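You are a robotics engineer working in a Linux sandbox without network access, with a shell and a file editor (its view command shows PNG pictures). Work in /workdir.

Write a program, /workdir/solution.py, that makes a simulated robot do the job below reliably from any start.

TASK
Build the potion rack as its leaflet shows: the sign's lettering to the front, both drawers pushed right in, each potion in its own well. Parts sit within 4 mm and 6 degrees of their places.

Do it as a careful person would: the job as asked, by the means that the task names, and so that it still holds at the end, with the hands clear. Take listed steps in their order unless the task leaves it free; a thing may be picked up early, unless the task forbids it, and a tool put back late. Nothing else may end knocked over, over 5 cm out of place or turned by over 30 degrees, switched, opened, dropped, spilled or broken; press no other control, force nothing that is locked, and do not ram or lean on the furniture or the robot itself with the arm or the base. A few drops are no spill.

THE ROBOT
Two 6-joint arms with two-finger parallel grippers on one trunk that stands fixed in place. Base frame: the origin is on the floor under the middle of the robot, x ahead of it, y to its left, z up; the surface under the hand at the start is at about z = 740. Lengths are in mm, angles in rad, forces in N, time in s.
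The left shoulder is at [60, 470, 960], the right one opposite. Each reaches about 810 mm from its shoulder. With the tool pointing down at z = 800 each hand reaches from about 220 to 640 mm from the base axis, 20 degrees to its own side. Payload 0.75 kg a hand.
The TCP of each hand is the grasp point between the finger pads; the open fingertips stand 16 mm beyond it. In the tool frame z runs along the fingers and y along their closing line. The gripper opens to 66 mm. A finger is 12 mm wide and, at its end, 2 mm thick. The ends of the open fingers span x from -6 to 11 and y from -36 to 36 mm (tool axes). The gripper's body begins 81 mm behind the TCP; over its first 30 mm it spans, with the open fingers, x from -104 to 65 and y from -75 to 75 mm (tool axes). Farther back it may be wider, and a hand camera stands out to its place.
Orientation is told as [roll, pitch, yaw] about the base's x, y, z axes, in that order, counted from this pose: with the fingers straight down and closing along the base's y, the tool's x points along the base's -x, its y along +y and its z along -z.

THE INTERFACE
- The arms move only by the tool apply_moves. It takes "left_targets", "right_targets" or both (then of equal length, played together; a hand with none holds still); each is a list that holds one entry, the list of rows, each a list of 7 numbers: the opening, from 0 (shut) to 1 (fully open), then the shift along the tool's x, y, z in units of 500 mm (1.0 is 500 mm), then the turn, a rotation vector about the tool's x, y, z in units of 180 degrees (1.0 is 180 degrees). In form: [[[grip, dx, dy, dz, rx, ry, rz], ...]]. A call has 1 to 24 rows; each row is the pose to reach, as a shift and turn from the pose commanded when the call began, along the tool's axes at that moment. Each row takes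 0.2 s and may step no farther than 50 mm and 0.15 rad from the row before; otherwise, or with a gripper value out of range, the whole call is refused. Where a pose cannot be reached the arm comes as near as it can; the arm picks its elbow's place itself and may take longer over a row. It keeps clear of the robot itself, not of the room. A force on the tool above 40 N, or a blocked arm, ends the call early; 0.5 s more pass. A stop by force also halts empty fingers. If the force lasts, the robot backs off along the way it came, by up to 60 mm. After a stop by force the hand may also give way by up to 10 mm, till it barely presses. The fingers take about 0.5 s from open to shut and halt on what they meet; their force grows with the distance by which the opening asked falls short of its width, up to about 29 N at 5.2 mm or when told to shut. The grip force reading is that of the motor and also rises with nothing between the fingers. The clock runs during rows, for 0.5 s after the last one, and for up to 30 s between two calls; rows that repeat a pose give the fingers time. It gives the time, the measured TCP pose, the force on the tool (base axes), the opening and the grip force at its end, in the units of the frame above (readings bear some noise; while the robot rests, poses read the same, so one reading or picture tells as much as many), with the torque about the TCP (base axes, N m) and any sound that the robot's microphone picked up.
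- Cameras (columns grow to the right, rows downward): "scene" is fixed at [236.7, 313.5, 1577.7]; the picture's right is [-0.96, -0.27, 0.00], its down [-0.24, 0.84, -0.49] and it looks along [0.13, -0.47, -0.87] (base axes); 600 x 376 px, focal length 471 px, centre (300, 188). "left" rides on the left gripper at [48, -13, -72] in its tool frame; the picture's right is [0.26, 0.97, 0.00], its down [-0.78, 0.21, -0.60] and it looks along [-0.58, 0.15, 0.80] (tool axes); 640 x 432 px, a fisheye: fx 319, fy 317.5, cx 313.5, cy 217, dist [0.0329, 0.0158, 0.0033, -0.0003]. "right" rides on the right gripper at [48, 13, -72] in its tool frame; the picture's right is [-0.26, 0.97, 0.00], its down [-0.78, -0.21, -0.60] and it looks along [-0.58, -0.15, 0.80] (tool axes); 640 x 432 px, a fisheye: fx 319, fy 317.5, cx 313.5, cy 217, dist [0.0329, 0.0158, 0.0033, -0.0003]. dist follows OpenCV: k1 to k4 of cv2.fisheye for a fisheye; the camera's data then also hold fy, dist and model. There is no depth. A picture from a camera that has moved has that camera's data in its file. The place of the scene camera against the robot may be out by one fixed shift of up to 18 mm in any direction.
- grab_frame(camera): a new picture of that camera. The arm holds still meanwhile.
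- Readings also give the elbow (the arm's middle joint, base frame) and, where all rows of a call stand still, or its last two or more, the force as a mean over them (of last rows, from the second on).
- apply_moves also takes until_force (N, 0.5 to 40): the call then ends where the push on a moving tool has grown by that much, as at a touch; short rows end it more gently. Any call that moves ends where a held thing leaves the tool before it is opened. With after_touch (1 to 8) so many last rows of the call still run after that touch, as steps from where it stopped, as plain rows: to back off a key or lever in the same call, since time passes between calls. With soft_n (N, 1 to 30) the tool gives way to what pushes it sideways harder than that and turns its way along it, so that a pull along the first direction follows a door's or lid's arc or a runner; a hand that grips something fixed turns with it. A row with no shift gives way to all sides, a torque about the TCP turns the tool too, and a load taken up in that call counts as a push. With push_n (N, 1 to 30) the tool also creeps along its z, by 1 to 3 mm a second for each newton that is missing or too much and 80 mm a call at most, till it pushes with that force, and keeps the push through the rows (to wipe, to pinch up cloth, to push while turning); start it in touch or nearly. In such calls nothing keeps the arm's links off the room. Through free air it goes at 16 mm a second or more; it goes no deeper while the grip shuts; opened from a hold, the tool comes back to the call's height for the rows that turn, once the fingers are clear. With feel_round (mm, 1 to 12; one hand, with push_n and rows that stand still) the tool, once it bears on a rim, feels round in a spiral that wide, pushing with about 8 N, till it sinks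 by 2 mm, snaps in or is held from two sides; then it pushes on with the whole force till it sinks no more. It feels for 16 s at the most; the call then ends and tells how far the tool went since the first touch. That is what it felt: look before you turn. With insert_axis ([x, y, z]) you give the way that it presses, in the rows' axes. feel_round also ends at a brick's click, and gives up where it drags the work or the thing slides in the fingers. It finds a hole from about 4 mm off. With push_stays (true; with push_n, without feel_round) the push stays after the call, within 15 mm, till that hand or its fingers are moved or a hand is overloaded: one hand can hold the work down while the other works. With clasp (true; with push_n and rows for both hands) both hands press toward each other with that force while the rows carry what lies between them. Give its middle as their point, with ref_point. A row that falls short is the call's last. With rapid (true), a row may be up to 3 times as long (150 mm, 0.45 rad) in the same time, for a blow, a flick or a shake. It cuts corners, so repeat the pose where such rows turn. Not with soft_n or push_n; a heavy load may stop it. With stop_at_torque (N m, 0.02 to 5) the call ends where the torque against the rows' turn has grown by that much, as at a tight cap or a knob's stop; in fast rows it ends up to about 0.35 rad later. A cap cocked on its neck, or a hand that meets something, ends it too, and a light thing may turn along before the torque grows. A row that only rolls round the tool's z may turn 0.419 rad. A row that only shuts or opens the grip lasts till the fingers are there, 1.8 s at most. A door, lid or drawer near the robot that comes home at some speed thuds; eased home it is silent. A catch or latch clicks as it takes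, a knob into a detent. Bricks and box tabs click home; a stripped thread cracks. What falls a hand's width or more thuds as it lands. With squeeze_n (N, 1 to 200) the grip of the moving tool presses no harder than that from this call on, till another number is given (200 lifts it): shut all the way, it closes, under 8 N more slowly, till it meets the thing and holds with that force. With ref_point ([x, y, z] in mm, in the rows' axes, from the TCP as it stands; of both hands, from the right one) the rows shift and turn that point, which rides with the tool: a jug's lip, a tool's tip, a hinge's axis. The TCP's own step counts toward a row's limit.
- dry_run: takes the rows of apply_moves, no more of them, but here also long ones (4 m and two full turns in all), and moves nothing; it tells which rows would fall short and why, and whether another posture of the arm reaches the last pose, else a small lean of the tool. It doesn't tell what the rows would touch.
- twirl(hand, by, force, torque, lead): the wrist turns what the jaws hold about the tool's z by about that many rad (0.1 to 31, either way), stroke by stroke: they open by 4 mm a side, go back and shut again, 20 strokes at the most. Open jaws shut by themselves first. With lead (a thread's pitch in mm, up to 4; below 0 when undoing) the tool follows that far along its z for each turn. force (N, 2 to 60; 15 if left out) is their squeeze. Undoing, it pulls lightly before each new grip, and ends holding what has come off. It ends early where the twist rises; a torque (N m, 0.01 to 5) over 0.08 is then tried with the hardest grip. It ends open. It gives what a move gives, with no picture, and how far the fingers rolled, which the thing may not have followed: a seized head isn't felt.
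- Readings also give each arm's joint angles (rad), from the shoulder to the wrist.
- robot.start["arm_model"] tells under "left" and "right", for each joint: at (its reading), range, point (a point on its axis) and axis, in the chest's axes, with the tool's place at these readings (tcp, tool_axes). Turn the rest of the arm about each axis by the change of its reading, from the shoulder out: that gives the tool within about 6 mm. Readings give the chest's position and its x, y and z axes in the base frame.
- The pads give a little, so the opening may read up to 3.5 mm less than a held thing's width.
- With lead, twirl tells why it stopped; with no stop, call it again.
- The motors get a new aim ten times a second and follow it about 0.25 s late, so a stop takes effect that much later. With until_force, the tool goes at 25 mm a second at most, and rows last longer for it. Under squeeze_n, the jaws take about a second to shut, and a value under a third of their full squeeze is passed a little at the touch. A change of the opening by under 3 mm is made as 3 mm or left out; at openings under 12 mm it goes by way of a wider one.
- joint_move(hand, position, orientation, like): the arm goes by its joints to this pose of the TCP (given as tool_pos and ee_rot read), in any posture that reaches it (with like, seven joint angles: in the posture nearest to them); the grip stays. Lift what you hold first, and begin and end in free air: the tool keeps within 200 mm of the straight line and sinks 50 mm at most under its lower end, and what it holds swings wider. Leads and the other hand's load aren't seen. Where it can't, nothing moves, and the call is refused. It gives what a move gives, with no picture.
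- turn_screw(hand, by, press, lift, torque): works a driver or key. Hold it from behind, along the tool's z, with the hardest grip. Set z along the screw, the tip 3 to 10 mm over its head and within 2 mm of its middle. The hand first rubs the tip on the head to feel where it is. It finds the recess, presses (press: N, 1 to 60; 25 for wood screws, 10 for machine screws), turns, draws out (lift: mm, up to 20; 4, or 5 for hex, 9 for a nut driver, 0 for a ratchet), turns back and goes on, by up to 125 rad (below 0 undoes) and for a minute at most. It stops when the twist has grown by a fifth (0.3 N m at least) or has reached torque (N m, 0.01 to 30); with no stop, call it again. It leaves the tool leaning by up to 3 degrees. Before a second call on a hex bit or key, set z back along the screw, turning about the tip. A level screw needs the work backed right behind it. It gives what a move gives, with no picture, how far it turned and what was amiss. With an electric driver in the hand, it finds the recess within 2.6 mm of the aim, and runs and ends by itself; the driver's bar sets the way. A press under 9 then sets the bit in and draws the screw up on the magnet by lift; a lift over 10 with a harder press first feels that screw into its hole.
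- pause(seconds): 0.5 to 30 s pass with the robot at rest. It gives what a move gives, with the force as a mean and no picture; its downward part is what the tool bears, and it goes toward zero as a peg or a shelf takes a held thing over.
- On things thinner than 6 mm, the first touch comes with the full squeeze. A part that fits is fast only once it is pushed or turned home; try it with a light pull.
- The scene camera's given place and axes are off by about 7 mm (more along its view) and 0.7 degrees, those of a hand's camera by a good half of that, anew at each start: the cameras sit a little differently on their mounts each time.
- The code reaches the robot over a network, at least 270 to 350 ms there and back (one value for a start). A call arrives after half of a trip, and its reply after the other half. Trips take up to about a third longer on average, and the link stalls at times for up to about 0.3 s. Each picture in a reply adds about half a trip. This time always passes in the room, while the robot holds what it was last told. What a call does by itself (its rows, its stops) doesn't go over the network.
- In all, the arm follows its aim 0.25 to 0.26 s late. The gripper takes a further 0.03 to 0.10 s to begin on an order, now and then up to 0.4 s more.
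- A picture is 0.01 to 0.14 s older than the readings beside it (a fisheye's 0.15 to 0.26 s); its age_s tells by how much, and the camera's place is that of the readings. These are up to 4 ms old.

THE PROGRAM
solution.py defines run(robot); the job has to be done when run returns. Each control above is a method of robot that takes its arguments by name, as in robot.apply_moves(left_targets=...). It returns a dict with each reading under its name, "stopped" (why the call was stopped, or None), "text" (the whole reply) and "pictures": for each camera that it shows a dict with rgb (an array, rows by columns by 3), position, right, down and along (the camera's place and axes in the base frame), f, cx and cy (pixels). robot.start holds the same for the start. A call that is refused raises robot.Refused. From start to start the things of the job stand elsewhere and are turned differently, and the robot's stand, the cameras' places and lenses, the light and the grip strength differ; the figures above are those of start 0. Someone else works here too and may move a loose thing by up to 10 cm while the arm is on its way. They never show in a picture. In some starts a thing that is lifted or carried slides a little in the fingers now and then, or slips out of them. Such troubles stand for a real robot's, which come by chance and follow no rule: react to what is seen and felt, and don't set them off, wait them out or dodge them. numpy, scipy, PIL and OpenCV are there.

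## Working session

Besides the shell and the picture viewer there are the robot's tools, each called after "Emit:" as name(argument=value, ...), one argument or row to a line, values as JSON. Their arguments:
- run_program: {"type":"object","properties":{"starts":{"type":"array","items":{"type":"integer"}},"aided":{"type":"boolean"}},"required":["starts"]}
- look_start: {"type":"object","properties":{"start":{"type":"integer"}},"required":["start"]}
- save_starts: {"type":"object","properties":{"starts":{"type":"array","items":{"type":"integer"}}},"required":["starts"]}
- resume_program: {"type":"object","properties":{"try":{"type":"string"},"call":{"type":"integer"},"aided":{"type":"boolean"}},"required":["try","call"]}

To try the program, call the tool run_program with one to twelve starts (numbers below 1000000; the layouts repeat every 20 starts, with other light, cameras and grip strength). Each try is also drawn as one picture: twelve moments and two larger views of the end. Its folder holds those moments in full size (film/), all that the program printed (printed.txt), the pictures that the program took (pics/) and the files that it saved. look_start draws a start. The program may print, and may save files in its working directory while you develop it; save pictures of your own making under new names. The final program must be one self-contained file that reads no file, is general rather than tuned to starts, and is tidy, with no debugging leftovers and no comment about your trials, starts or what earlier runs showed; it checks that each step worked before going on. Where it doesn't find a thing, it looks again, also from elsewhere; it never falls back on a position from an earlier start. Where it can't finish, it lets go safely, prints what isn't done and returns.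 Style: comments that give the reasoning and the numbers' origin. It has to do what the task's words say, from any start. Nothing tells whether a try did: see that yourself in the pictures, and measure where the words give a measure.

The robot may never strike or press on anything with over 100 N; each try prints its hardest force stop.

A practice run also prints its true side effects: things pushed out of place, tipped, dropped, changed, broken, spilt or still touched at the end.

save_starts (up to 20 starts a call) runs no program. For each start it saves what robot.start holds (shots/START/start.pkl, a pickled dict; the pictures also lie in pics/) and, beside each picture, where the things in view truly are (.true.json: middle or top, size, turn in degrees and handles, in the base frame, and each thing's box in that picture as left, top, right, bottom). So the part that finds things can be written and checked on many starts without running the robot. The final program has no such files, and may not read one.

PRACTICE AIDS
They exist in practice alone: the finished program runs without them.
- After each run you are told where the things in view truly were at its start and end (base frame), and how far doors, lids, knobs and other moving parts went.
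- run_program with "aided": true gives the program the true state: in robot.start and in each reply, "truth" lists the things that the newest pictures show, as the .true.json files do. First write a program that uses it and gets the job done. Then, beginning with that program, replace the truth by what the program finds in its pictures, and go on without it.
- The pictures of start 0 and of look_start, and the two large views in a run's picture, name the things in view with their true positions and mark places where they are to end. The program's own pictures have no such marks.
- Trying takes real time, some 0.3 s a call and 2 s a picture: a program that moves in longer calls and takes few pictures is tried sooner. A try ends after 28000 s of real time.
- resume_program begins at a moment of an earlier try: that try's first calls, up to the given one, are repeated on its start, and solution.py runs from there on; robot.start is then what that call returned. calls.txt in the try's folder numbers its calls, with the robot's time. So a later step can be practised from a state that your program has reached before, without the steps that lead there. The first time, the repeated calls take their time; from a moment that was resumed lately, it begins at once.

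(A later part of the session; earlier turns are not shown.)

```bash
cd /workdir && cat src/c_vision.py
```

```text
from b_shapes import *

# ----------------------------------------------------------------------------
# Fitting the shapes to pictures
# ----------------------------------------------------------------------------


def spread(mm, degrees, frame=np.eye(4)):
    """The covariance of a twist from its standard deviations along and about the axes of a frame."""
    effect = twist_map(frame) * np.concatenate([np.ones(3) * mm, np.ones(3) * degrees * DEG])
    return effect @ effect.T


class Body:
    """A frame that rides on its parent (or stands in the base frame), perhaps with a shape.

    doubt is the covariance of its pose, as a twist in its own axes; None holds it fixed.
    """

    def __init__(self, name, local, shape=None, parent=None, doubt=None):
        self.name, self.local, self.shape, self.parent, self.doubt = name, local, shape, parent, doubt

    @property
    def pose(self):
        return self.local if self.parent is None else self.parent.pose @ self.local

    def put(self, where, parent, doubt):
        self.local = where if parent is None else inv(parent.pose) @ where
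        self.parent, self.doubt = parent, doubt

    def chain(self):
        return [self] + ([] if self.parent is None else self.parent.chain())


def camera_pose(picture):
    return pose(picture["position"], squared_up(np.column_stack([picture[axis] for axis in ("right", "down", "along")])))


def tones(rgb):
    """Log brightness and two log colour ratios: light and colour cast only shift them."""
    red, green, blue = np.moveaxis(np.log(np.asarray(rgb, np.float32) + 10), -1, 0)
    return np.stack([(red + green + blue) / 3, red - green, green - blue], -1)


GAMMA = 1.5  # with this exponent, tabs and their slots measure the same from both sides
TONES = tones(list(COLOURS.values()))  # material, (facing up, upright), tone
TONE_SPREAD = np.array([[0.22, 0.07, 0.10], [0.38, 0.13, 0.20]])  # upright faces take on the colours round them
GLASS = np.array(["potion" in name for name in COLOURS])
TONE_SLACK = np.where(GLASS, 2.2, [1.5 if name in ("slot", "hole", "well", "purple") else 1.0 for name in COLOURS])


def expected_tones(materials, upward):
    share = np.clip(upward, 0, 1)[:, None]
    mean = TONES[materials, 0] * share + TONES[materials, 1] * (1 - share)
    return mean, (TONE_SPREAD[0] * share + TONE_SPREAD[1] * (1 - share)) * TONE_SLACK[materials, None]


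def likeness(tone, mean, deviation):
    """1 for the expected colour, falling off slowly enough to forgive shadows and gloss."""
    return 1 / (1 + (((tone - mean) / deviation) ** 2).sum(-1) / 9) ** 2


class View:
    """One picture with its lens and the body of its camera (x right, y down, z along)."""

    def __init__(self, picture, camera, cast=(0, 0, 0)):
        self.camera, self.cast, self.foreground = camera, np.array(cast, float), []
        # The lens blurs light, not grey values: edges are only unbiased with the gamma undone.
        self.light = cv2.GaussianBlur(np.asarray(picture["rgb"], np.float32) ** GAMMA, (0, 0), 0.6)
        self.rgb = self.light ** (1 / GAMMA)
        self.focal = np.array([picture["f"], picture.get("fy", picture["f"])])
        self.centre = np.array([picture["cx"], picture["cy"]])
        self.bend = np.array([1, *picture["dist"]]) if picture.get("model") == "fisheye" else None
        self.size = np.array(self.rgb.shape[1::-1])

    def freeze(self, foreground, doubt):
        """Keeps the camera, and the bodies that hid part of the picture, where they were when it was taken."""
        self.camera = Body(self.camera.name, self.camera.pose, doubt=doubt)
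        self.foreground = [Body(body.name, inv(self.camera.pose) @ body.pose, body.shape, self.camera) for body in foreground]
        return self

    def _radius(self, angle):
        if self.bend is None:
            return np.tan(np.minimum(angle, 1.5))
        return angle * np.polyval(self.bend[::-1], angle ** 2)

    def project(self, points):
        """Pixels of points that are given in the camera's frame."""
        off_axis = np.hypot(points[..., 0], points[..., 1]) + 1e-9
        scale = self._radius(np.arctan2(off_axis, points[..., 2])) / off_axis
        return points[..., :2] * scale[..., None] * self.focal + self.centre

    def pixels(self, points):
        return self.project(apply(inv(self.camera.pose), points))

    def rays(self, pixels):
        """Unit rays through pixels, in the base frame."""
        flat = (pixels - self.centre) / self.focal
        radius = np.linalg.norm(flat, axis=-1, keepdims=True) + 1e-9
        angles = np.linspace(0, 1.45, 600)
        angle = np.interp(radius, self._radius(angles), angles)
        return np.concatenate([flat / radius * np.sin(angle), np.cos(angle)], -1) @ self.camera.pose[:3, :3].T

    def shows(self, pixels, border=4):
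        """The fisheye's corners are black beyond 1.13 focal lengths from the centre."""
        inside = ((pixels > border) & (pixels < self.size - 1 - border)).all(-1)
        return inside & (np.linalg.norm((pixels - self.centre) / self.focal, axis=-1) < 1.11)

    def sample(self, pixels):
        grid = np.asarray(pixels, np.float32).reshape(-1, pixels.shape[-2], 2)
        colours = cv2.remap(self.light, grid, None, cv2.INTER_LINEAR, borderMode=cv2.BORDER_REPLICATE)
        return colours.reshape(*pixels.shape[:-1], 3)

    def render(self, bodies, pixels):
        """What the model shows at pixels: depth, body, material, upward part of the normal, roughness."""
        rays, eye = self.rays(pixels), self.camera.pose[:3, 3]
        depth, upward = np.full(len(rays), np.inf), np.zeros(len(rays))
        owner, material, rough = np.full(len(rays), -1), np.full(len(rays), -1), np.zeros(len(rays), bool)
        for index, body in enumerate([*bodies, *self.foreground]):
            where, shape = body.pose, body.shape
            to_middle = apply(where, shape.middle) - eye
            slack = to_middle @ to_middle - shape.radius ** 2
            near = np.flatnonzero(rays @ to_middle > (np.sqrt(slack) if slack > 0 else -np.inf))
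            if len(near):
                reach, solid, normal = shape.cast(apply(inv(where), eye), rays[near] @ where[:3, :3])
                nearer = reach < depth[near]
                near, solid = near[nearer], solid[nearer]
                depth[near], owner[near], upward[near] = reach[nearer], index, normal[nearer] @ where[2, :3]
                material[near], rough[near] = shape.materials[solid], shape.is_rough[solid]
        return depth, owner, material, upward, rough


class Edges:
    """The model's edge points that a view should show, and the colours expected on their two sides."""

    BESIDE = 2.0  # px: far enough from an edge to be clear of its blur

    def __init__(self, view, bodies, measured):
        self.view, self.bodies = view, bodies
        eye = view.camera.pose[:3, 3]
        found = []
        for index, body in enumerate(bodies):
            if body in measured:
                shape, where = body.shape, body.pose
                to_eye = apply(inv(where), eye) - shape.points
                first, second = ((normal * to_eye).sum(1) > 0 for normal in shape.normals)
                crease = (shape.normals[0] * shape.normals[1]).sum(1) < 0.6
                keep = np.flatnonzero((first != second) | (first & crease))
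                found.append(np.column_stack([np.full(len(keep), index), keep, apply(where, shape.points[keep]),
                                              shape.tangents[keep] @ where[:3, :3].T]))
        found = np.vstack(found)
        pixels = view.pixels(found[:, 2:5])
        along = view.pixels(found[:, 2:5] + 0.1 * found[:, 5:]) - pixels
        # Points closer together than a pixel, or off the picture, tell nothing.
        keep = view.shows(pixels) & (np.linalg.norm(along, axis=1) > 0.03)
        found, pixels, along = found[keep], pixels[keep], unit(along[keep])
        across = along[:, ::-1] * (1, -1)

        offsets = np.array([-self.BESIDE - 0.6, -0.25, 0.25, self.BESIDE + 0.6])
        beside = pixels + offsets[:, None, None] * across
        depth, _, material, upward, rough = (a.reshape(4, -1) for a in view.render(bodies, beside.reshape(-1, 2)))
        mean, deviation = (a.reshape(4, -1, 3) for a in expected_tones(material.ravel(), upward.ravel()))
        known = material >= 0
        mean[~known] = 0
        # An edge counts where it is in plain sight, has some contrast, and no second edge runs close by.
        step = np.linalg.norm((mean[2] - mean[1]) / TONE_SPREAD[0], axis=1)
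        other = np.linalg.norm((mean[[0, 3]] - mean[[1, 2]]) / TONE_SPREAD[0], axis=2).max(0)
        distance = np.linalg.norm(found[:, 2:5] - eye, axis=1)
        keep = (depth[1:3].max(0) > distance - 1.5) & ~rough.any(0) & (step > 1) & (other < 0.5 * step)
        keep &= np.abs(depth[1:3] - distance).min(0) < 6
        self.owner, self.index = found[keep, 0].astype(int), found[keep, 1].astype(int)
        self.pixels, self.along, self.across = pixels[keep], along[keep], across[keep]
        self.mean, self.deviation, self.known = mean[::3, keep], deviation[::3, keep], known[::3, keep]
        self.material, self.upward, self.contrast = material[::3, keep], upward[::3, keep], step[keep]
        # The shapes are good to about 0.25 mm, which is more than a pixel for what is near the lens.
        self.slack = np.hypot(1, 0.25 * view.focal[0] / distance[keep])

    def points(self):
        points = np.zeros((len(self.owner), 3))
        for index in np.unique(self.owner):
            body, mine = self.bodies[index], self.owner == index
            points[mine] = apply(body.pose, body.shape.points[self.index[mine]])
        return points

    def offsets(self):
        """How far across the edge each point has moved since it was first projected, in px."""
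        return ((self.view.pixels(self.points()) - self.pixels) * self.across).sum(1)

    def jacobian(self, unknowns):
        """The offsets' change with the twists of the unknown bodies."""
        points, view = self.points(), self.view
        gradient = ((view.pixels(points + 0.01 * np.eye(3)[:, None]) - view.pixels(points)) * self.across).sum(2).T * 100
        result = np.zeros((len(points), 6 * len(unknowns)))
        for column, unknown in enumerate(unknowns):
            carries = np.array([unknown in body.chain() for body in self.bodies])[self.owner]
            sign = carries[:, None] - float(unknown in view.camera.chain())
            where = unknown.pose
            twist = np.hstack([gradient @ where[:3, :3], np.cross(points - where[:3, 3], gradient) @ where[:3, :3]])
            result[:, 6 * column:6 * column + 6] = sign * twist
        return result

    def search(self, reach):
        """Scores every half pixel within reach of each point as the place of its edge."""
        pad = int(2 * self.BESIDE)
        steps = np.arange(-2 * reach - pad, 2 * reach + pad + 1) / 2
        line = self.pixels[:, None] + steps[:, None] * self.across[:, None]
        colours = sum(self.view.sample(line + k * self.along[:, None]) for k in (-1.2, 0, 1.2)) / 3
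        tone = tones(colours ** (1 / GAMMA)) - self.view.cast
        sides = tone[:, :-2 * pad], tone[:, 2 * pad:]
        score = 1.0
        for own, other in (0, 1), (1, 0):
            # Against an unknown background, any colour will do but the thing's own.
            fits = likeness(sides[own], self.mean[own][:, None], self.deviation[own][:, None])
            differs = 1 - 0.8 * likeness(sides[own], sides[other], 2 * TONE_SPREAD[0])
            score = score * np.where(self.known[own][:, None], fits, differs)
        seen, wanted = (sides[1] - sides[0]) / TONE_SPREAD[0], (self.mean[1] - self.mean[0]) / TONE_SPREAD[0]
        agree = np.clip((unit(seen) * unit(wanted)[:, None]).sum(2), 0, 1)
        strength = (seen ** 2).sum(2)
        # The rim of a bottle mirrors what is round it, so there the step in colour can't be foretold.
        foretold = self.known.all(0) & ~GLASS[self.material].any(0)
        score = np.sqrt(score) * np.where(foretold[:, None], agree, 1) * strength / (strength + 0.5)

        # The edge itself is where the colour changes fastest.
        change = colours[:, pad + 2:2 - pad] - colours[:, pad - 2:-pad - 2]
        slope = np.linalg.norm(change, axis=2)
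        before, here, after = slope[:, :-2], slope[:, 1:-1], slope[:, 2:]
        peak = (here > before) & (here >= after) & self.view.shows(line[:, pad + 1:-pad - 1])
        self.places = steps[pad + 1:-pad - 1] + 0.25 * (after - before) / np.maximum(2 * here - before - after, 1e-6)
        self.scores = np.where(peak, score[:, 1:-1], 0)
        self.sides = [side[:, 1:-1] for side in sides]
        # Where the picture is less than half as bright as expected, the shadow swallows most edges.
        shade = self.mean[..., 0].max(0) - np.maximum(*(side[:, side.shape[1] // 2, 0] for side in sides))
        self.lit = np.clip((1.1 - shade) / 0.6, 0.15, 1)

    def match(self, offsets, blur):
        """The best candidate near each offset: its place, its weight and its index."""
        blur = np.maximum(blur, 0.75 * self.slack)[:, None]
        weight = self.scores * np.exp(-0.5 * np.minimum(((self.places - offsets[:, None]) / blur) ** 2, 50))
        best = weight.argmax(1)
        rows = np.arange(len(best))
        return self.places[rows, best], weight[rows, best] / (weight[rows, best] + 0.15), best

    def worth(self, blur):
        """A table of what it is worth to move each point by each half-pixel step."""
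        kernel = np.exp(-0.5 * (np.arange(-int(6 * blur), int(6 * blur) + 1) / (2 * blur)) ** 2)
        return np.log1p(np.minimum(cv2.filter2D(self.scores, -1, kernel[None], borderType=cv2.BORDER_CONSTANT), 1) / 0.3)

    def balance(self):
        """Learns the picture's brightness and colour cast from the faces beside well-matched edges."""
        _, weight, best = self.match(self.offsets(), 1.0)
        seen = np.stack([side[np.arange(len(best)), best] for side in self.sides])
        use = self.known & (self.upward > 0.7) & (weight > 0.4) & (TONE_SLACK[self.material] == 1)
        use &= self.material != MATERIAL["black"]
        if use.sum() > 30:
            self.view.cast += np.median((seen - self.mean)[use], axis=0)


class Fit:
    """Moves the doubtful bodies until the model's edges lie on those of the pictures."""

    NOISE = 1.0  # px; neighbouring points err alike, so this is several times one point's scatter

    def __init__(self, views, bodies, measured):
        self.views, self.bodies, self.measured = views, bodies, measured
        chains = [link for body in [*measured, *(view.camera for view in views)] for link in body.chain()]
        self.unknowns = [body for body in dict.fromkeys(chains) if body.doubt is not None]
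        self.priors = [body.local.copy() for body in self.unknowns]
        size = 6 * len(self.unknowns)
        self.prior_doubt = np.zeros((size, size))
        for k, body in enumerate(self.unknowns):
            self.prior_doubt[6 * k:6 * k + 6, 6 * k:6 * k + 6] = body.doubt + spread(1e-3, 1e-3)
        self.prior_weight = np.linalg.inv(self.prior_doubt)
        self.doubt = self.prior_doubt

    def run(self, balance=False):
        reach = self._look(self.prior_doubt)
        if reach > 5:
            self._explore(self.prior_doubt, reach)
            self._look(reach=max(6, reach // 3))
            self._explore(self.prior_doubt / 9, max(6, reach // 3))
        self._settle(3.0, 2.0, 1.5, 1.0)
        for edges in self.edges * balance:
            edges.balance()
        self._look(reach=5)
        self._settle(1.5, 1.0, 0.8, 0.7)
        self.results = [body.local.copy() for body in self.unknowns]
        self.matched = [edges.match(edges.offsets(), 0.8)[1] > 0.45 for edges in self.edges]
        return self

    def restore(self, poses):
        """Puts the bodies back to self.priors or to self.results."""
        for body, local in zip(self.unknowns, poses):
            body.local = local.copy()

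    def _departure(self):
        return np.concatenate([to_twist(inv(prior) @ body.local) for body, prior in zip(self.unknowns, self.priors)])

    def _move(self, step):
        for k, body in enumerate(self.unknowns):
            body.local = body.local @ from_twist(step[6 * k:6 * k + 6])

    def _look(self, doubt=None, reach=None):
        self.edges = [Edges(view, self.bodies, self.measured) for view in self.views]
        self.edges = [edges for edges in self.edges if len(edges.owner)]
        if reach is None:
            jacobians = [edges.jacobian(self.unknowns) for edges in self.edges]
            wander = np.concatenate([np.sqrt(((j @ doubt) * j).sum(1)) for j in jacobians] + [[1.0]])
            reach = int(np.clip(3 * np.percentile(wander, 90), 5, 60))
        for edges in self.edges:
            edges.search(reach)
        return reach

    def _explore(self, doubt, reach):
        """Cross-entropy search, which does not get caught on the nearest edge as the fine fit would."""
        if not self.edges:
            return
        jacobian = np.vstack([edges.jacobian(self.unknowns) for edges in self.edges])
        rows = np.unique(np.linspace(0, len(jacobian) - 1, 500).astype(int))
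        jacobian, departure = jacobian[rows], self._departure()
        mean = np.zeros(len(doubt))
        for blur in np.geomspace(max(reach / 8, 1.5), 1.2, 4):
            table = np.vstack([edges.worth(blur) for edges in self.edges])[rows]
            table[:, [0, -1]] = 0
            for _ in range(3):
                steps = mean + RANDOM.standard_normal((700, len(mean))) @ np.linalg.cholesky(doubt).T
                columns = np.clip(2 * steps @ jacobian.T + table.shape[1] / 2, 0, table.shape[1] - 1).astype(int)
                total = departure + steps
                value = table[np.arange(len(rows)), columns].sum(1) - ((total @ self.prior_weight) * total).sum(1)
                best = steps[np.argsort(-value)[:50]]
                doubt = 0.75 * (best - mean).T @ (best - mean) / len(best) + 0.2 * doubt
                mean = best.mean(0)
        self._move(mean)

    def _settle(self, *blurs):
        for blur in blurs:
            normal, pull = self.prior_weight.copy(), -self.prior_weight @ self._departure()
            for edges in self.edges:
                offsets, jacobian = edges.offsets(), edges.jacobian(self.unknowns)
                places, weight, _ = edges.match(offsets, blur)
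                weighted = jacobian.T * weight / (self.NOISE * edges.slack) ** 2
                normal += weighted @ jacobian
                pull += weighted @ (places - offsets)
            self.doubt = np.linalg.inv(normal)
            self._move(self.doubt @ pull)

    def support(self, *bodies):
        """How many of these bodies' edge points should show, and the share that was found. Faint ones count less."""
        expected = found = 0.0
        for edges, matched in zip(self.edges, self.matched):
            mine = np.isin(edges.owner, [self.bodies.index(body) for body in bodies if body in self.bodies])
            weight = mine * np.minimum(edges.contrast / 4, 1) ** 2 * np.where(matched, 1, edges.lit)
            expected += weight.sum()
            found += weight @ matched
        return round(expected), found / max(expected, 1)

    def doubt_of(self, body):
        k = 6 * self.unknowns.index(body)
        return self.doubt[k:k + 6, k:k + 6]

    def misses(self, body, share, count=10):
        """A part in place has two thirds of its edge points or more, less in shadow; chance gives a quarter."""
        expected, found = self.support(body)
        return expected >= count and found < share


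def merit(count, share):
    """Rates a fit's support. A pose that hides most of a part mustn't win with a few lucky points."""
    return count * (share - 0.4)


def refit(part, views, bodies, doubt, strays, count):
    """Fits one part from its pose and from count more, drawn round it with the covariance strays.

    Leaves it at the best of them, with a slight preference for the first, and gives that fit's support.
    """
    start, tries = part.local, []
    for stray in np.zeros(6), *RANDOM.multivariate_normal(np.zeros(6), strays, count):
        # In many small steps, a wide turn keeps to its axis.
        part.local, part.doubt = start @ np.linalg.matrix_power(from_twist(stray / 64), 64), doubt
        fit = Fit(views, bodies, [part]).run()
        tries.append((merit(*fit.support(part)) + 3 * (not tries), fit.support(part), part.local))
        fit.restore(fit.priors)
    _, support, part.local = max(tries, key=lambda one: one[0])
    return support
```

```bash
cd /workdir && cat src/d_arm.py src/e_bench.py
```

```text
from c_vision import *

# ----------------------------------------------------------------------------
# One arm: where its hand truly is, and how to bring it somewhere
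# ----------------------------------------------------------------------------

OPENING = 66.0
FINGER_SHAPES = {side: Shape(*finger_solids(side), spacing=1.5) for side in (-1, 1)}


class Mishap(Exception):
    """A step didn't go as planned. The job then takes stock and tries again."""


class Stuck(Exception):
    """The job can't be finished."""


class PoseError:
    """A Kalman filter for the difference between the hand's true pose and the one read from the motors.

    Its state: the joints' offsets (6), their give under the arm's weight (6), a shift of the shoulder (3)
    and a twist of the hand (6) that holds only near the posture of the last look.
    """

    PRIOR = np.concatenate([np.array([1.2, 1.5, 1.5, 3, 3, 3, 0, 2, 2, 3, 3, 3]) * DEG, [6, 6, 4],
                            [2, 2, 2], [0.5 * DEG] * 3]) ** 2
    NEAR = 0.5  # rad: over such a change of posture the local twist is forgotten

    def __init__(self, kinematics):
        self.kinematics = kinematics
        self.state, self.doubt, self.last = np.zeros(21), np.diag(self.PRIOR), np.zeros(6)

    def _levers(self, q):
        """The hand's lever about each joint against gravity, in arm lengths."""
        points, axes, tool = self.kinematics.frames(q)
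        return (np.cross(apply(tool, (-15, 0, -110)) - points, -EZ) * axes).sum(1) / (600, 600, 400, 200, 200, 200)

    def _kept(self, q):
        return np.concatenate([np.ones(15), np.full(6, np.exp(-0.5 * ((q - self.last) ** 2).sum() / self.NEAR ** 2))])

    def true_pose(self, q):
        state = self.state * self._kept(q)
        return (shift(*state[12:15]) @ self.kinematics.tool(q + state[:6] + state[6:12] * self._levers(q))
                @ from_twist(state[15:]))

    def joints_for(self, tool):
        """The joint readings at which the hand truly has this pose."""
        q = self.last
        for _ in range(4):
            state = self.state * self._kept(q)
            q = (self.kinematics.joints(shift(*-state[12:15]) @ tool @ inv(from_twist(state[15:])))
                 - state[:6] - state[6:12] * self._levers(q))
        return q

    def _spread(self, q):
        kept, jacobian = self._kept(q), self.kinematics.jacobian(q + self.state[:6])
        doubt = self.doubt * np.outer(kept, kept) + np.diag(self.PRIOR * (1 - kept ** 2))
        doubt[15:, 15:] += spread(0.5, 0.12)  # the readings' noise
        shoulder = np.vstack([self.kinematics.tool(q)[:3, :3].T, np.zeros((3, 3))])
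        return doubt, np.hstack([jacobian, jacobian * self._levers(q), shoulder, np.eye(6)])

    def unsettle(self, q):
        """Allows for the joints' backlash, about a degree each, which a push on the hand can take up."""
        effect = self.kinematics.jacobian(q) * DEG
        self.state, self.doubt, self.last = self.state * self._kept(q), self._spread(q)[0], q
        self.doubt[15:, 15:] += effect @ effect.T

    def unanchor(self, anchor):
        """Allows for the anchor's own error. To the arm, that is a turn of its waist and a shift of its shoulder."""
        effect = np.zeros((21, 3))
        effect[12:15] = np.column_stack([EX, EY, np.cross(EZ, self.kinematics.shoulder - anchor)])
        effect[0, 2] = self.kinematics.hand_sign
        self.doubt = self.doubt + effect @ np.diag([25, 25, 5 * DEG]) ** 2 @ effect.T

    def doubt_at(self, q):
        doubt, effect = self._spread(q)
        return effect @ doubt @ effect.T

    def learn(self, q, tool, tool_doubt):
        """Takes in the outcome of a fit that began from true_pose(q) and doubt_at(q)."""
        doubt, effect = self._spread(q)
        before = effect @ doubt @ effect.T
        gain = doubt @ effect.T @ np.linalg.inv(before)
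        self.state, self.last = self.state * self._kept(q), q
        for _ in range(3):
            self.state = self.state + gain @ to_twist(inv(self.true_pose(q)) @ tool)
        self.doubt = doubt - gain @ (before - tool_doubt) @ gain.T


class Arm:
    # Measured in free air, for each joint, in rad: the command leads the reading by LEAD_UP while the angle
    # grows and by LEAD_DOWN while it shrinks. The shoulder's large figure is the arm's weight at 480 mm.
    LEAD_UP = np.array([3, -3.5, 4, 4, 6, 3.5]) / 1000
    LEAD_DOWN = np.array([-3, -40, -14, -3, -6, -4]) / 1000
    STIFFNESS = np.array([120, 165, 180, 70, 120, 20]) * 1000.0  # N mm / rad, from pressing on the board

    def __init__(self, robot, name):
        self.robot, self.name = robot, name
        self.kinematics = Kinematics(robot.start["arm_model"][name], robot.start["chest position"])
        self.error = PoseError(self.kinematics)
        self.hand = Body(name + " hand", np.eye(4), Shape([], palm_solids(self.kinematics.hand_sign)))
        self.fingers = [Body(name + " finger", np.eye(4), FINGER_SHAPES[side], self.hand) for side in (-1, 1)]
        self.note(robot.start)
        self.camera = Body(name + " camera", inv(self.read) @ camera_pose(robot.start["pictures"][name]), None, self.hand)
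        self.opening, self.held, self.grasp = OPENING, None, None
        self.heading, self.trim = np.zeros(6), np.zeros((2, 6))
        self.aim, self.aim_is_exact = self.read, False

    @property
    def bodies(self):
        return [self.hand, *self.fingers]

    def note(self, reply):
        axes = Rotation.from_euler("xyz", reply[self.name + "_ee_rot"]).as_matrix() @ FINGERS_DOWN
        self.read = pose(reply[self.name + "_tool_pos"], axes)
        self.q = self.kinematics.joints(self.read)
        self.width, self.force = reply[self.name + "_width"], np.array(reply[self.name + "_wrist_force"])
        self.hand.local = self.error.true_pose(self.q)
        self.set_fingers(self.width)

    def set_fingers(self, width):
        for side, finger in zip((-1, 1), self.fingers):
            finger.local = shift(y=side * width / 2)

    def _lead(self, q):
        """What the command must be ahead of the reading to get the joints through their friction."""
        lever = np.linalg.norm((self.kinematics.tool(q)[:3, 3] - self.kinematics.shoulder)[:2])
        down = self.LEAD_DOWN * (1, 0.25 + 0.75 * lever / 480, 1, 1, 1, 1) + self.trim[0]
        return down + (self.LEAD_UP + self.trim[1] - down) * (self.heading + 1) / 2

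    def _send(self, aims, **options):
        """Plays the aims as rows, 24 to a call."""
        while aims:
            rows = [[self.opening / OPENING, *(to_twist(inv(self.aim) @ aim) / (500, 500, 500, np.pi, np.pi, np.pi)).tolist()]
                    for aim in aims[:24]]
            reply = self.robot.apply_moves(**{self.name + "_targets": [rows]}, **options)
            self.note(reply)
            if reply["stopped"] or "out of reach" in reply["text"]:
                self.aim, self.aim_is_exact = self.read, False
                raise Mishap(f"the {self.name} arm stopped short: {reply['stopped'] or 'out of reach'}")
            self.aim, aims = aims[:24][-1], aims[24:]

    def resync(self):
        """Rows count from the commanded pose, which isn't told; a joint move on the spot sets it. Needs free air."""
        if not self.aim_is_exact:
            aim = self.kinematics.tool(self.q + self._lead(self.q))
            angles = Rotation.from_matrix(aim[:3, :3] @ FINGERS_DOWN).as_euler("xyz")
            try:
                self.note(self.robot.joint_move(hand=self.name, position=aim[:3, 3].tolist(), orientation=angles.tolist(),
                                                like=np.insert(self.q, 2, 0).tolist()))
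                self.aim, self.aim_is_exact = aim, True
            except self.robot.Refused:
                pass  # the leads' trim makes up for it until the next chance

    def play(self, postures, force=None, **options):
        """Goes through the postures, one to a row. With force (N, base frame) it leans on what is in its way."""
        aims, previous = [], self.q
        for q in postures:
            motion, load, previous = q - previous, 0, q
            if force is not None:
                # The joints are kept on the point of going where it pushes, whatever else they do meanwhile.
                jacobian, push = self.kinematics.jacobian(q), np.append(force @ self.kinematics.tool(q)[:3, :3], np.zeros(3))
                motion, load = np.linalg.solve(jacobian, 10 * unit(push)), jacobian.T @ push / self.STIFFNESS
            self.heading = np.clip(self.heading + motion / 0.002, -1, 1)
            aim, last = self.kinematics.tool(q + self._lead(q) + load), (aims or [self.aim])[-1]
            steps = int(max(np.divide(apart(last, aim), (45, 8)))) + 1  # a row may step 50 mm and 8.6 degrees
            aims += [between(last, aim, (k + 1) / steps) for k in range(steps)]
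        self._send(aims + aims[-1:], **options)

    def line(self, target, step=20.0):
        """Postures along the straight line to a true pose, step mm (or a third as many degrees) apart."""
        steps = int(max(np.divide(apart(self.hand.pose, target), (step, step / 3)))) + 1
        return [self.error.joints_for(between(self.hand.pose, target, (k + 1) / steps)) for k in range(steps)]

    def move(self, target, step=20.0, **options):
        """A straight move through free air; what it misses by trims the leads."""
        postures = self.line(target, step)
        self.play(postures, **options)
        miss = np.clip(postures[-1] - self.q, -0.015, 0.015)
        self.trim = np.clip(self.trim + miss * (0.35 + 0.2 * np.outer((-1, 1), self.heading)), -0.025, 0.025)

    def settle(self, target, mm=1.0, degrees=0.6, tries=5):
        for _ in range(tries):
            if max(np.divide(apart(self.hand.pose, target), (mm, degrees))) < 1:
                break
            self.move(target)

    def give(self, direction):
        """How far the fingertips yield to a push along a direction, in mm/N."""
        levers = self.kinematics.jacobian(self.q)[:3].T @ (direction @ self.read[:3, :3])
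        return (levers ** 2 / self.STIFFNESS).sum()

    def grip(self, opening):
        self.opening = opening
        self._send([self.aim] * 3)
from d_arm import *

# ----------------------------------------------------------------------------
# What stands on the bench, and looking at it
# ----------------------------------------------------------------------------

SHAPES = {"side": Shape(side_solids()), "divider": Shape(divider_solids()), "tread": Shape(tread_solids()),
          "sign": Shape(sign_solids()), "drawer": Shape(drawer_solids()), "plinth": Shape(plinth_solids()),
          "board": Shape(*board_solids()), "surroundings": Shape([], surroundings_solids()),
          "ground": Shape([], ground_solids()), "stand": Shape([], stand_solids()), "unexplored": Shape([], unexplored_solids()),
          **{name: Shape(potion_solids(name), spacing=2.2) for name in COLOURS if "potion" in name}}
BOARD_LEVEL = 749.0  # the task gives the bench as 740 high; the board and the mat under it add 9 mm
# In the order of the search: what is found no longer misleads it, so the most striking parts come first.
KIT = ("red potion", "yellow potion", "green potion", "blue potion", "drawer", "drawer", "side", "side", "divider",
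       "sign", "tread", "tread")


class Part(Body):
    """A part of the kit. drift is how far it may stray between two looks, as a covariance."""

    def __init__(self, name):
        super().__init__(name, np.eye(4), SHAPES[name])
        self.kind = name.split()[-1]
        self.drift = self.place = self.origin = None
        self.support, self.doubtful = (0, 0.0), False
        self.failures = collections.Counter()  # by arm and grasp

    def lay(self, where, mm, degrees):
        """It lies on something level, so its height and tilt are known best."""
        level = inv(where) @ shift(*apply(where, self.shape.middle))
        self.put(where, None, spread((mm, mm, mm / 3), (degrees / 3, degrees / 3, degrees), level))
        self.drift = spread((0.25, 0.25, 0.05), (0.1, 0.1, 0.25), level)

    def relabel(self, twin):
        """Takes as its frame another one in which it looks the same."""
        self.local = self.local @ twin
        effect = twist_map(inv(twin))
        self.doubt, self.drift = effect @ self.doubt @ effect.T, effect @ self.drift @ effect.T

    def keep_to_place(self):
        """A part that has been built in can only be within its play; that makes it a landmark, too."""
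        home, play = self.place.plinth.pose @ self.place.local, self.place.play
        stray = np.clip(to_twist(inv(home) @ self.pose), -play, play)
        self.put(home @ from_twist(stray), None, np.diag(play / 2.5) ** 2)

    def attach(self, hand, tool, pinch):
        """Between flat pads it turns easily, slides seldom, and can hardly tilt."""
        self.local, self.parent = inv(tool), hand
        self.doubt = spread((1, 0.5, 0.7), (1.5, 2.5, 1.5), tool @ shift(*pinch))
        self.drift = spread((0.3, 0.2, 0.15), (0.4, 3, 0.4), tool @ shift(*pinch))


class Bench:
    def __init__(self, robot):
        self.robot = robot
        self.arms = [Arm(robot, "left"), Arm(robot, "right")]
        self.casts, self.last_view = {}, None
        self.astray = False  # whether the last close look has missed the rack
        # The plinth is the anchor: all other poses, the hands' too, are measured against it.
        # Until it has been seen, it only marks the middle of the arms' reach.
        self.plinth = Body("plinth", shift(480, 0, BOARD_LEVEL), SHAPES["plinth"])
        self.board = Body("board", np.eye(4), SHAPES["board"], self.plinth)
        self.surroundings = Body("surroundings", np.eye(4), SHAPES["surroundings"], self.plinth)
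        self.unexplored = Body("unexplored", np.eye(4), SHAPES["unexplored"], self.plinth)
        self.parts, self.missing = [], [Part(name) for name in KIT]

    def other(self, arm):
        return self.arms[1 - self.arms.index(arm)]

    def obstacles(self, but=None):
        """A missing part may still be where it was last seen."""
        unsure = {self.unexplored if part.drift is None else part for part in self.missing}
        return [body for body in [*self.things, *unsure, self.surroundings, self.stand] if body is not but]

    @property
    def stand(self):
        left, right = (arm.kinematics.shoulder + arm.error.state[12:15] for arm in self.arms)
        return Body("stand", pose((left + right) / 2, rot(EZ * (right - left)[0] / (left - right)[1])), SHAPES["stand"])

    @property
    def things(self):
        return [self.board, self.plinth, *self.parts]

    @property
    def landmarks(self):
        return [self.board, self.plinth, *(part for part in self.parts if part.place)]

    @property
    def bodies(self):
        return self.things + [body for arm in self.arms for body in arm.bodies]

    def calibrate_camera(self, arm, picture):
        """The fingers' outlines tell how the camera sits on its mount. A crease can pass for one, hence the tries."""
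        arm.camera.doubt, tries = spread((2.8, 2.8, 5.5), 0.3), []
        for _ in range(8):
            fit = Fit([View(picture, arm.camera)], arm.fingers, arm.fingers).run()
            tries.append((fit.support(*arm.fingers)[1], arm.camera.local))
            fit.restore(fit.priors)
        arm.camera.local, arm.camera.doubt = max(tries, key=lambda one: one[0])[1], None

    def picture(self, arm):
        return self.robot.grab_frame(camera=arm.name)["pictures"][arm.name]

    def view(self, arm, picture=None):
        return View(picture or self.picture(arm), arm.camera, self.casts.get(arm, np.zeros(3)))

    def fit(self, arm, view):
        """Fits the hand, the board (loose by 1 mm against the plinth) and all parts to a picture of that hand."""
        self.board.local, self.board.doubt = np.eye(4), spread((0.7, 0.7, 0), (0, 0, 0.3))
        arm.hand.local, arm.hand.doubt = arm.error.true_pose(arm.q), arm.error.doubt_at(arm.q)
        fit = Fit([view], self.bodies, self.things).run(balance=True)
        arm.hand.doubt = None
        return fit

    def keep(self, arm, fit):
        arm.error.learn(arm.q, arm.hand.local, fit.doubt_of(arm.hand))
        self.casts[arm] = fit.views[0].cast
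        for part in self.parts:
            part.doubt = fit.doubt_of(part) + part.drift
            if part.place:
                part.keep_to_place()

    def look(self, arm, part=None, picture=None):
        """Takes a picture, learns from it, and marks the loose parts that should show in it and don't.

        The given part is the one that matters now; it is also sought a little way from where it was.
        """
        view = self.view(arm, picture)
        fit = self.fit(arm, view)
        count, share = fit.support(*self.landmarks)
        if count >= 15 and share < 0.7:
            fit.restore(fit.priors)
            arm.error.unsettle(arm.q)
            fit = max(fit, self.fit(arm, view), key=lambda one: one.support(*self.landmarks)[1])
            fit.restore(fit.results)
        if part and fit.misses(part, 0.75):
            fit = self._seek_near(arm, view, fit, part)
        self.astray = part is not None and count >= 30 and fit.support(*self.landmarks)[1] < 0.35
        if self.astray:
            fit.restore(fit.priors)
        else:
            self.keep(arm, fit)
        for other in self.parts:
            if other is part:
                part.doubtful, part.support = fit.misses(part, 0.45), fit.support(part)
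            elif not (other.place or other.parent or self.astray) and fit.misses(other, 0.3, 25):
                other.doubtful = True
        to_camera = twist_map(inv(arm.camera.local))
        self.last_view = view.freeze(arm.fingers, to_camera @ fit.doubt_of(arm.hand) @ to_camera.T + spread(0.7, 0.1))
        return self.last_view

    def _seek_near(self, arm, view, fit, part):
        """Tries poses up to a centimetre off, in the fingers only along the pads. Gives the fit anew if one is clearly better."""
        slack = spread((3, 0, 3), 0, inv(part.local)) if part.parent is arm.hand else spread(3, 3, shift(*part.shape.middle))
        doubt, wider = part.doubt, 6 * part.drift + slack
        part.local = fit.priors[fit.unknowns.index(part)]
        count, share = refit(part, [view], self.bodies, wider, wider, 4)
        found = part.local
        part.doubt = doubt
        fit.restore(fit.results)
        if share < max(fit.support(part)[1] + 0.15, 0.6) or merit(count, share) < max(merit(*fit.support(part)), 0) + 4:
            return fit
        part.local, part.doubt = found, part.drift + slack / 9
        return self.fit(arm, view)

    def lose(self, part):
        self.parts.remove(part)
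        self.missing.append(part)
        part.doubtful = False

    def regain(self, part):
        self.missing.remove(part)
        self.parts.append(part)
```

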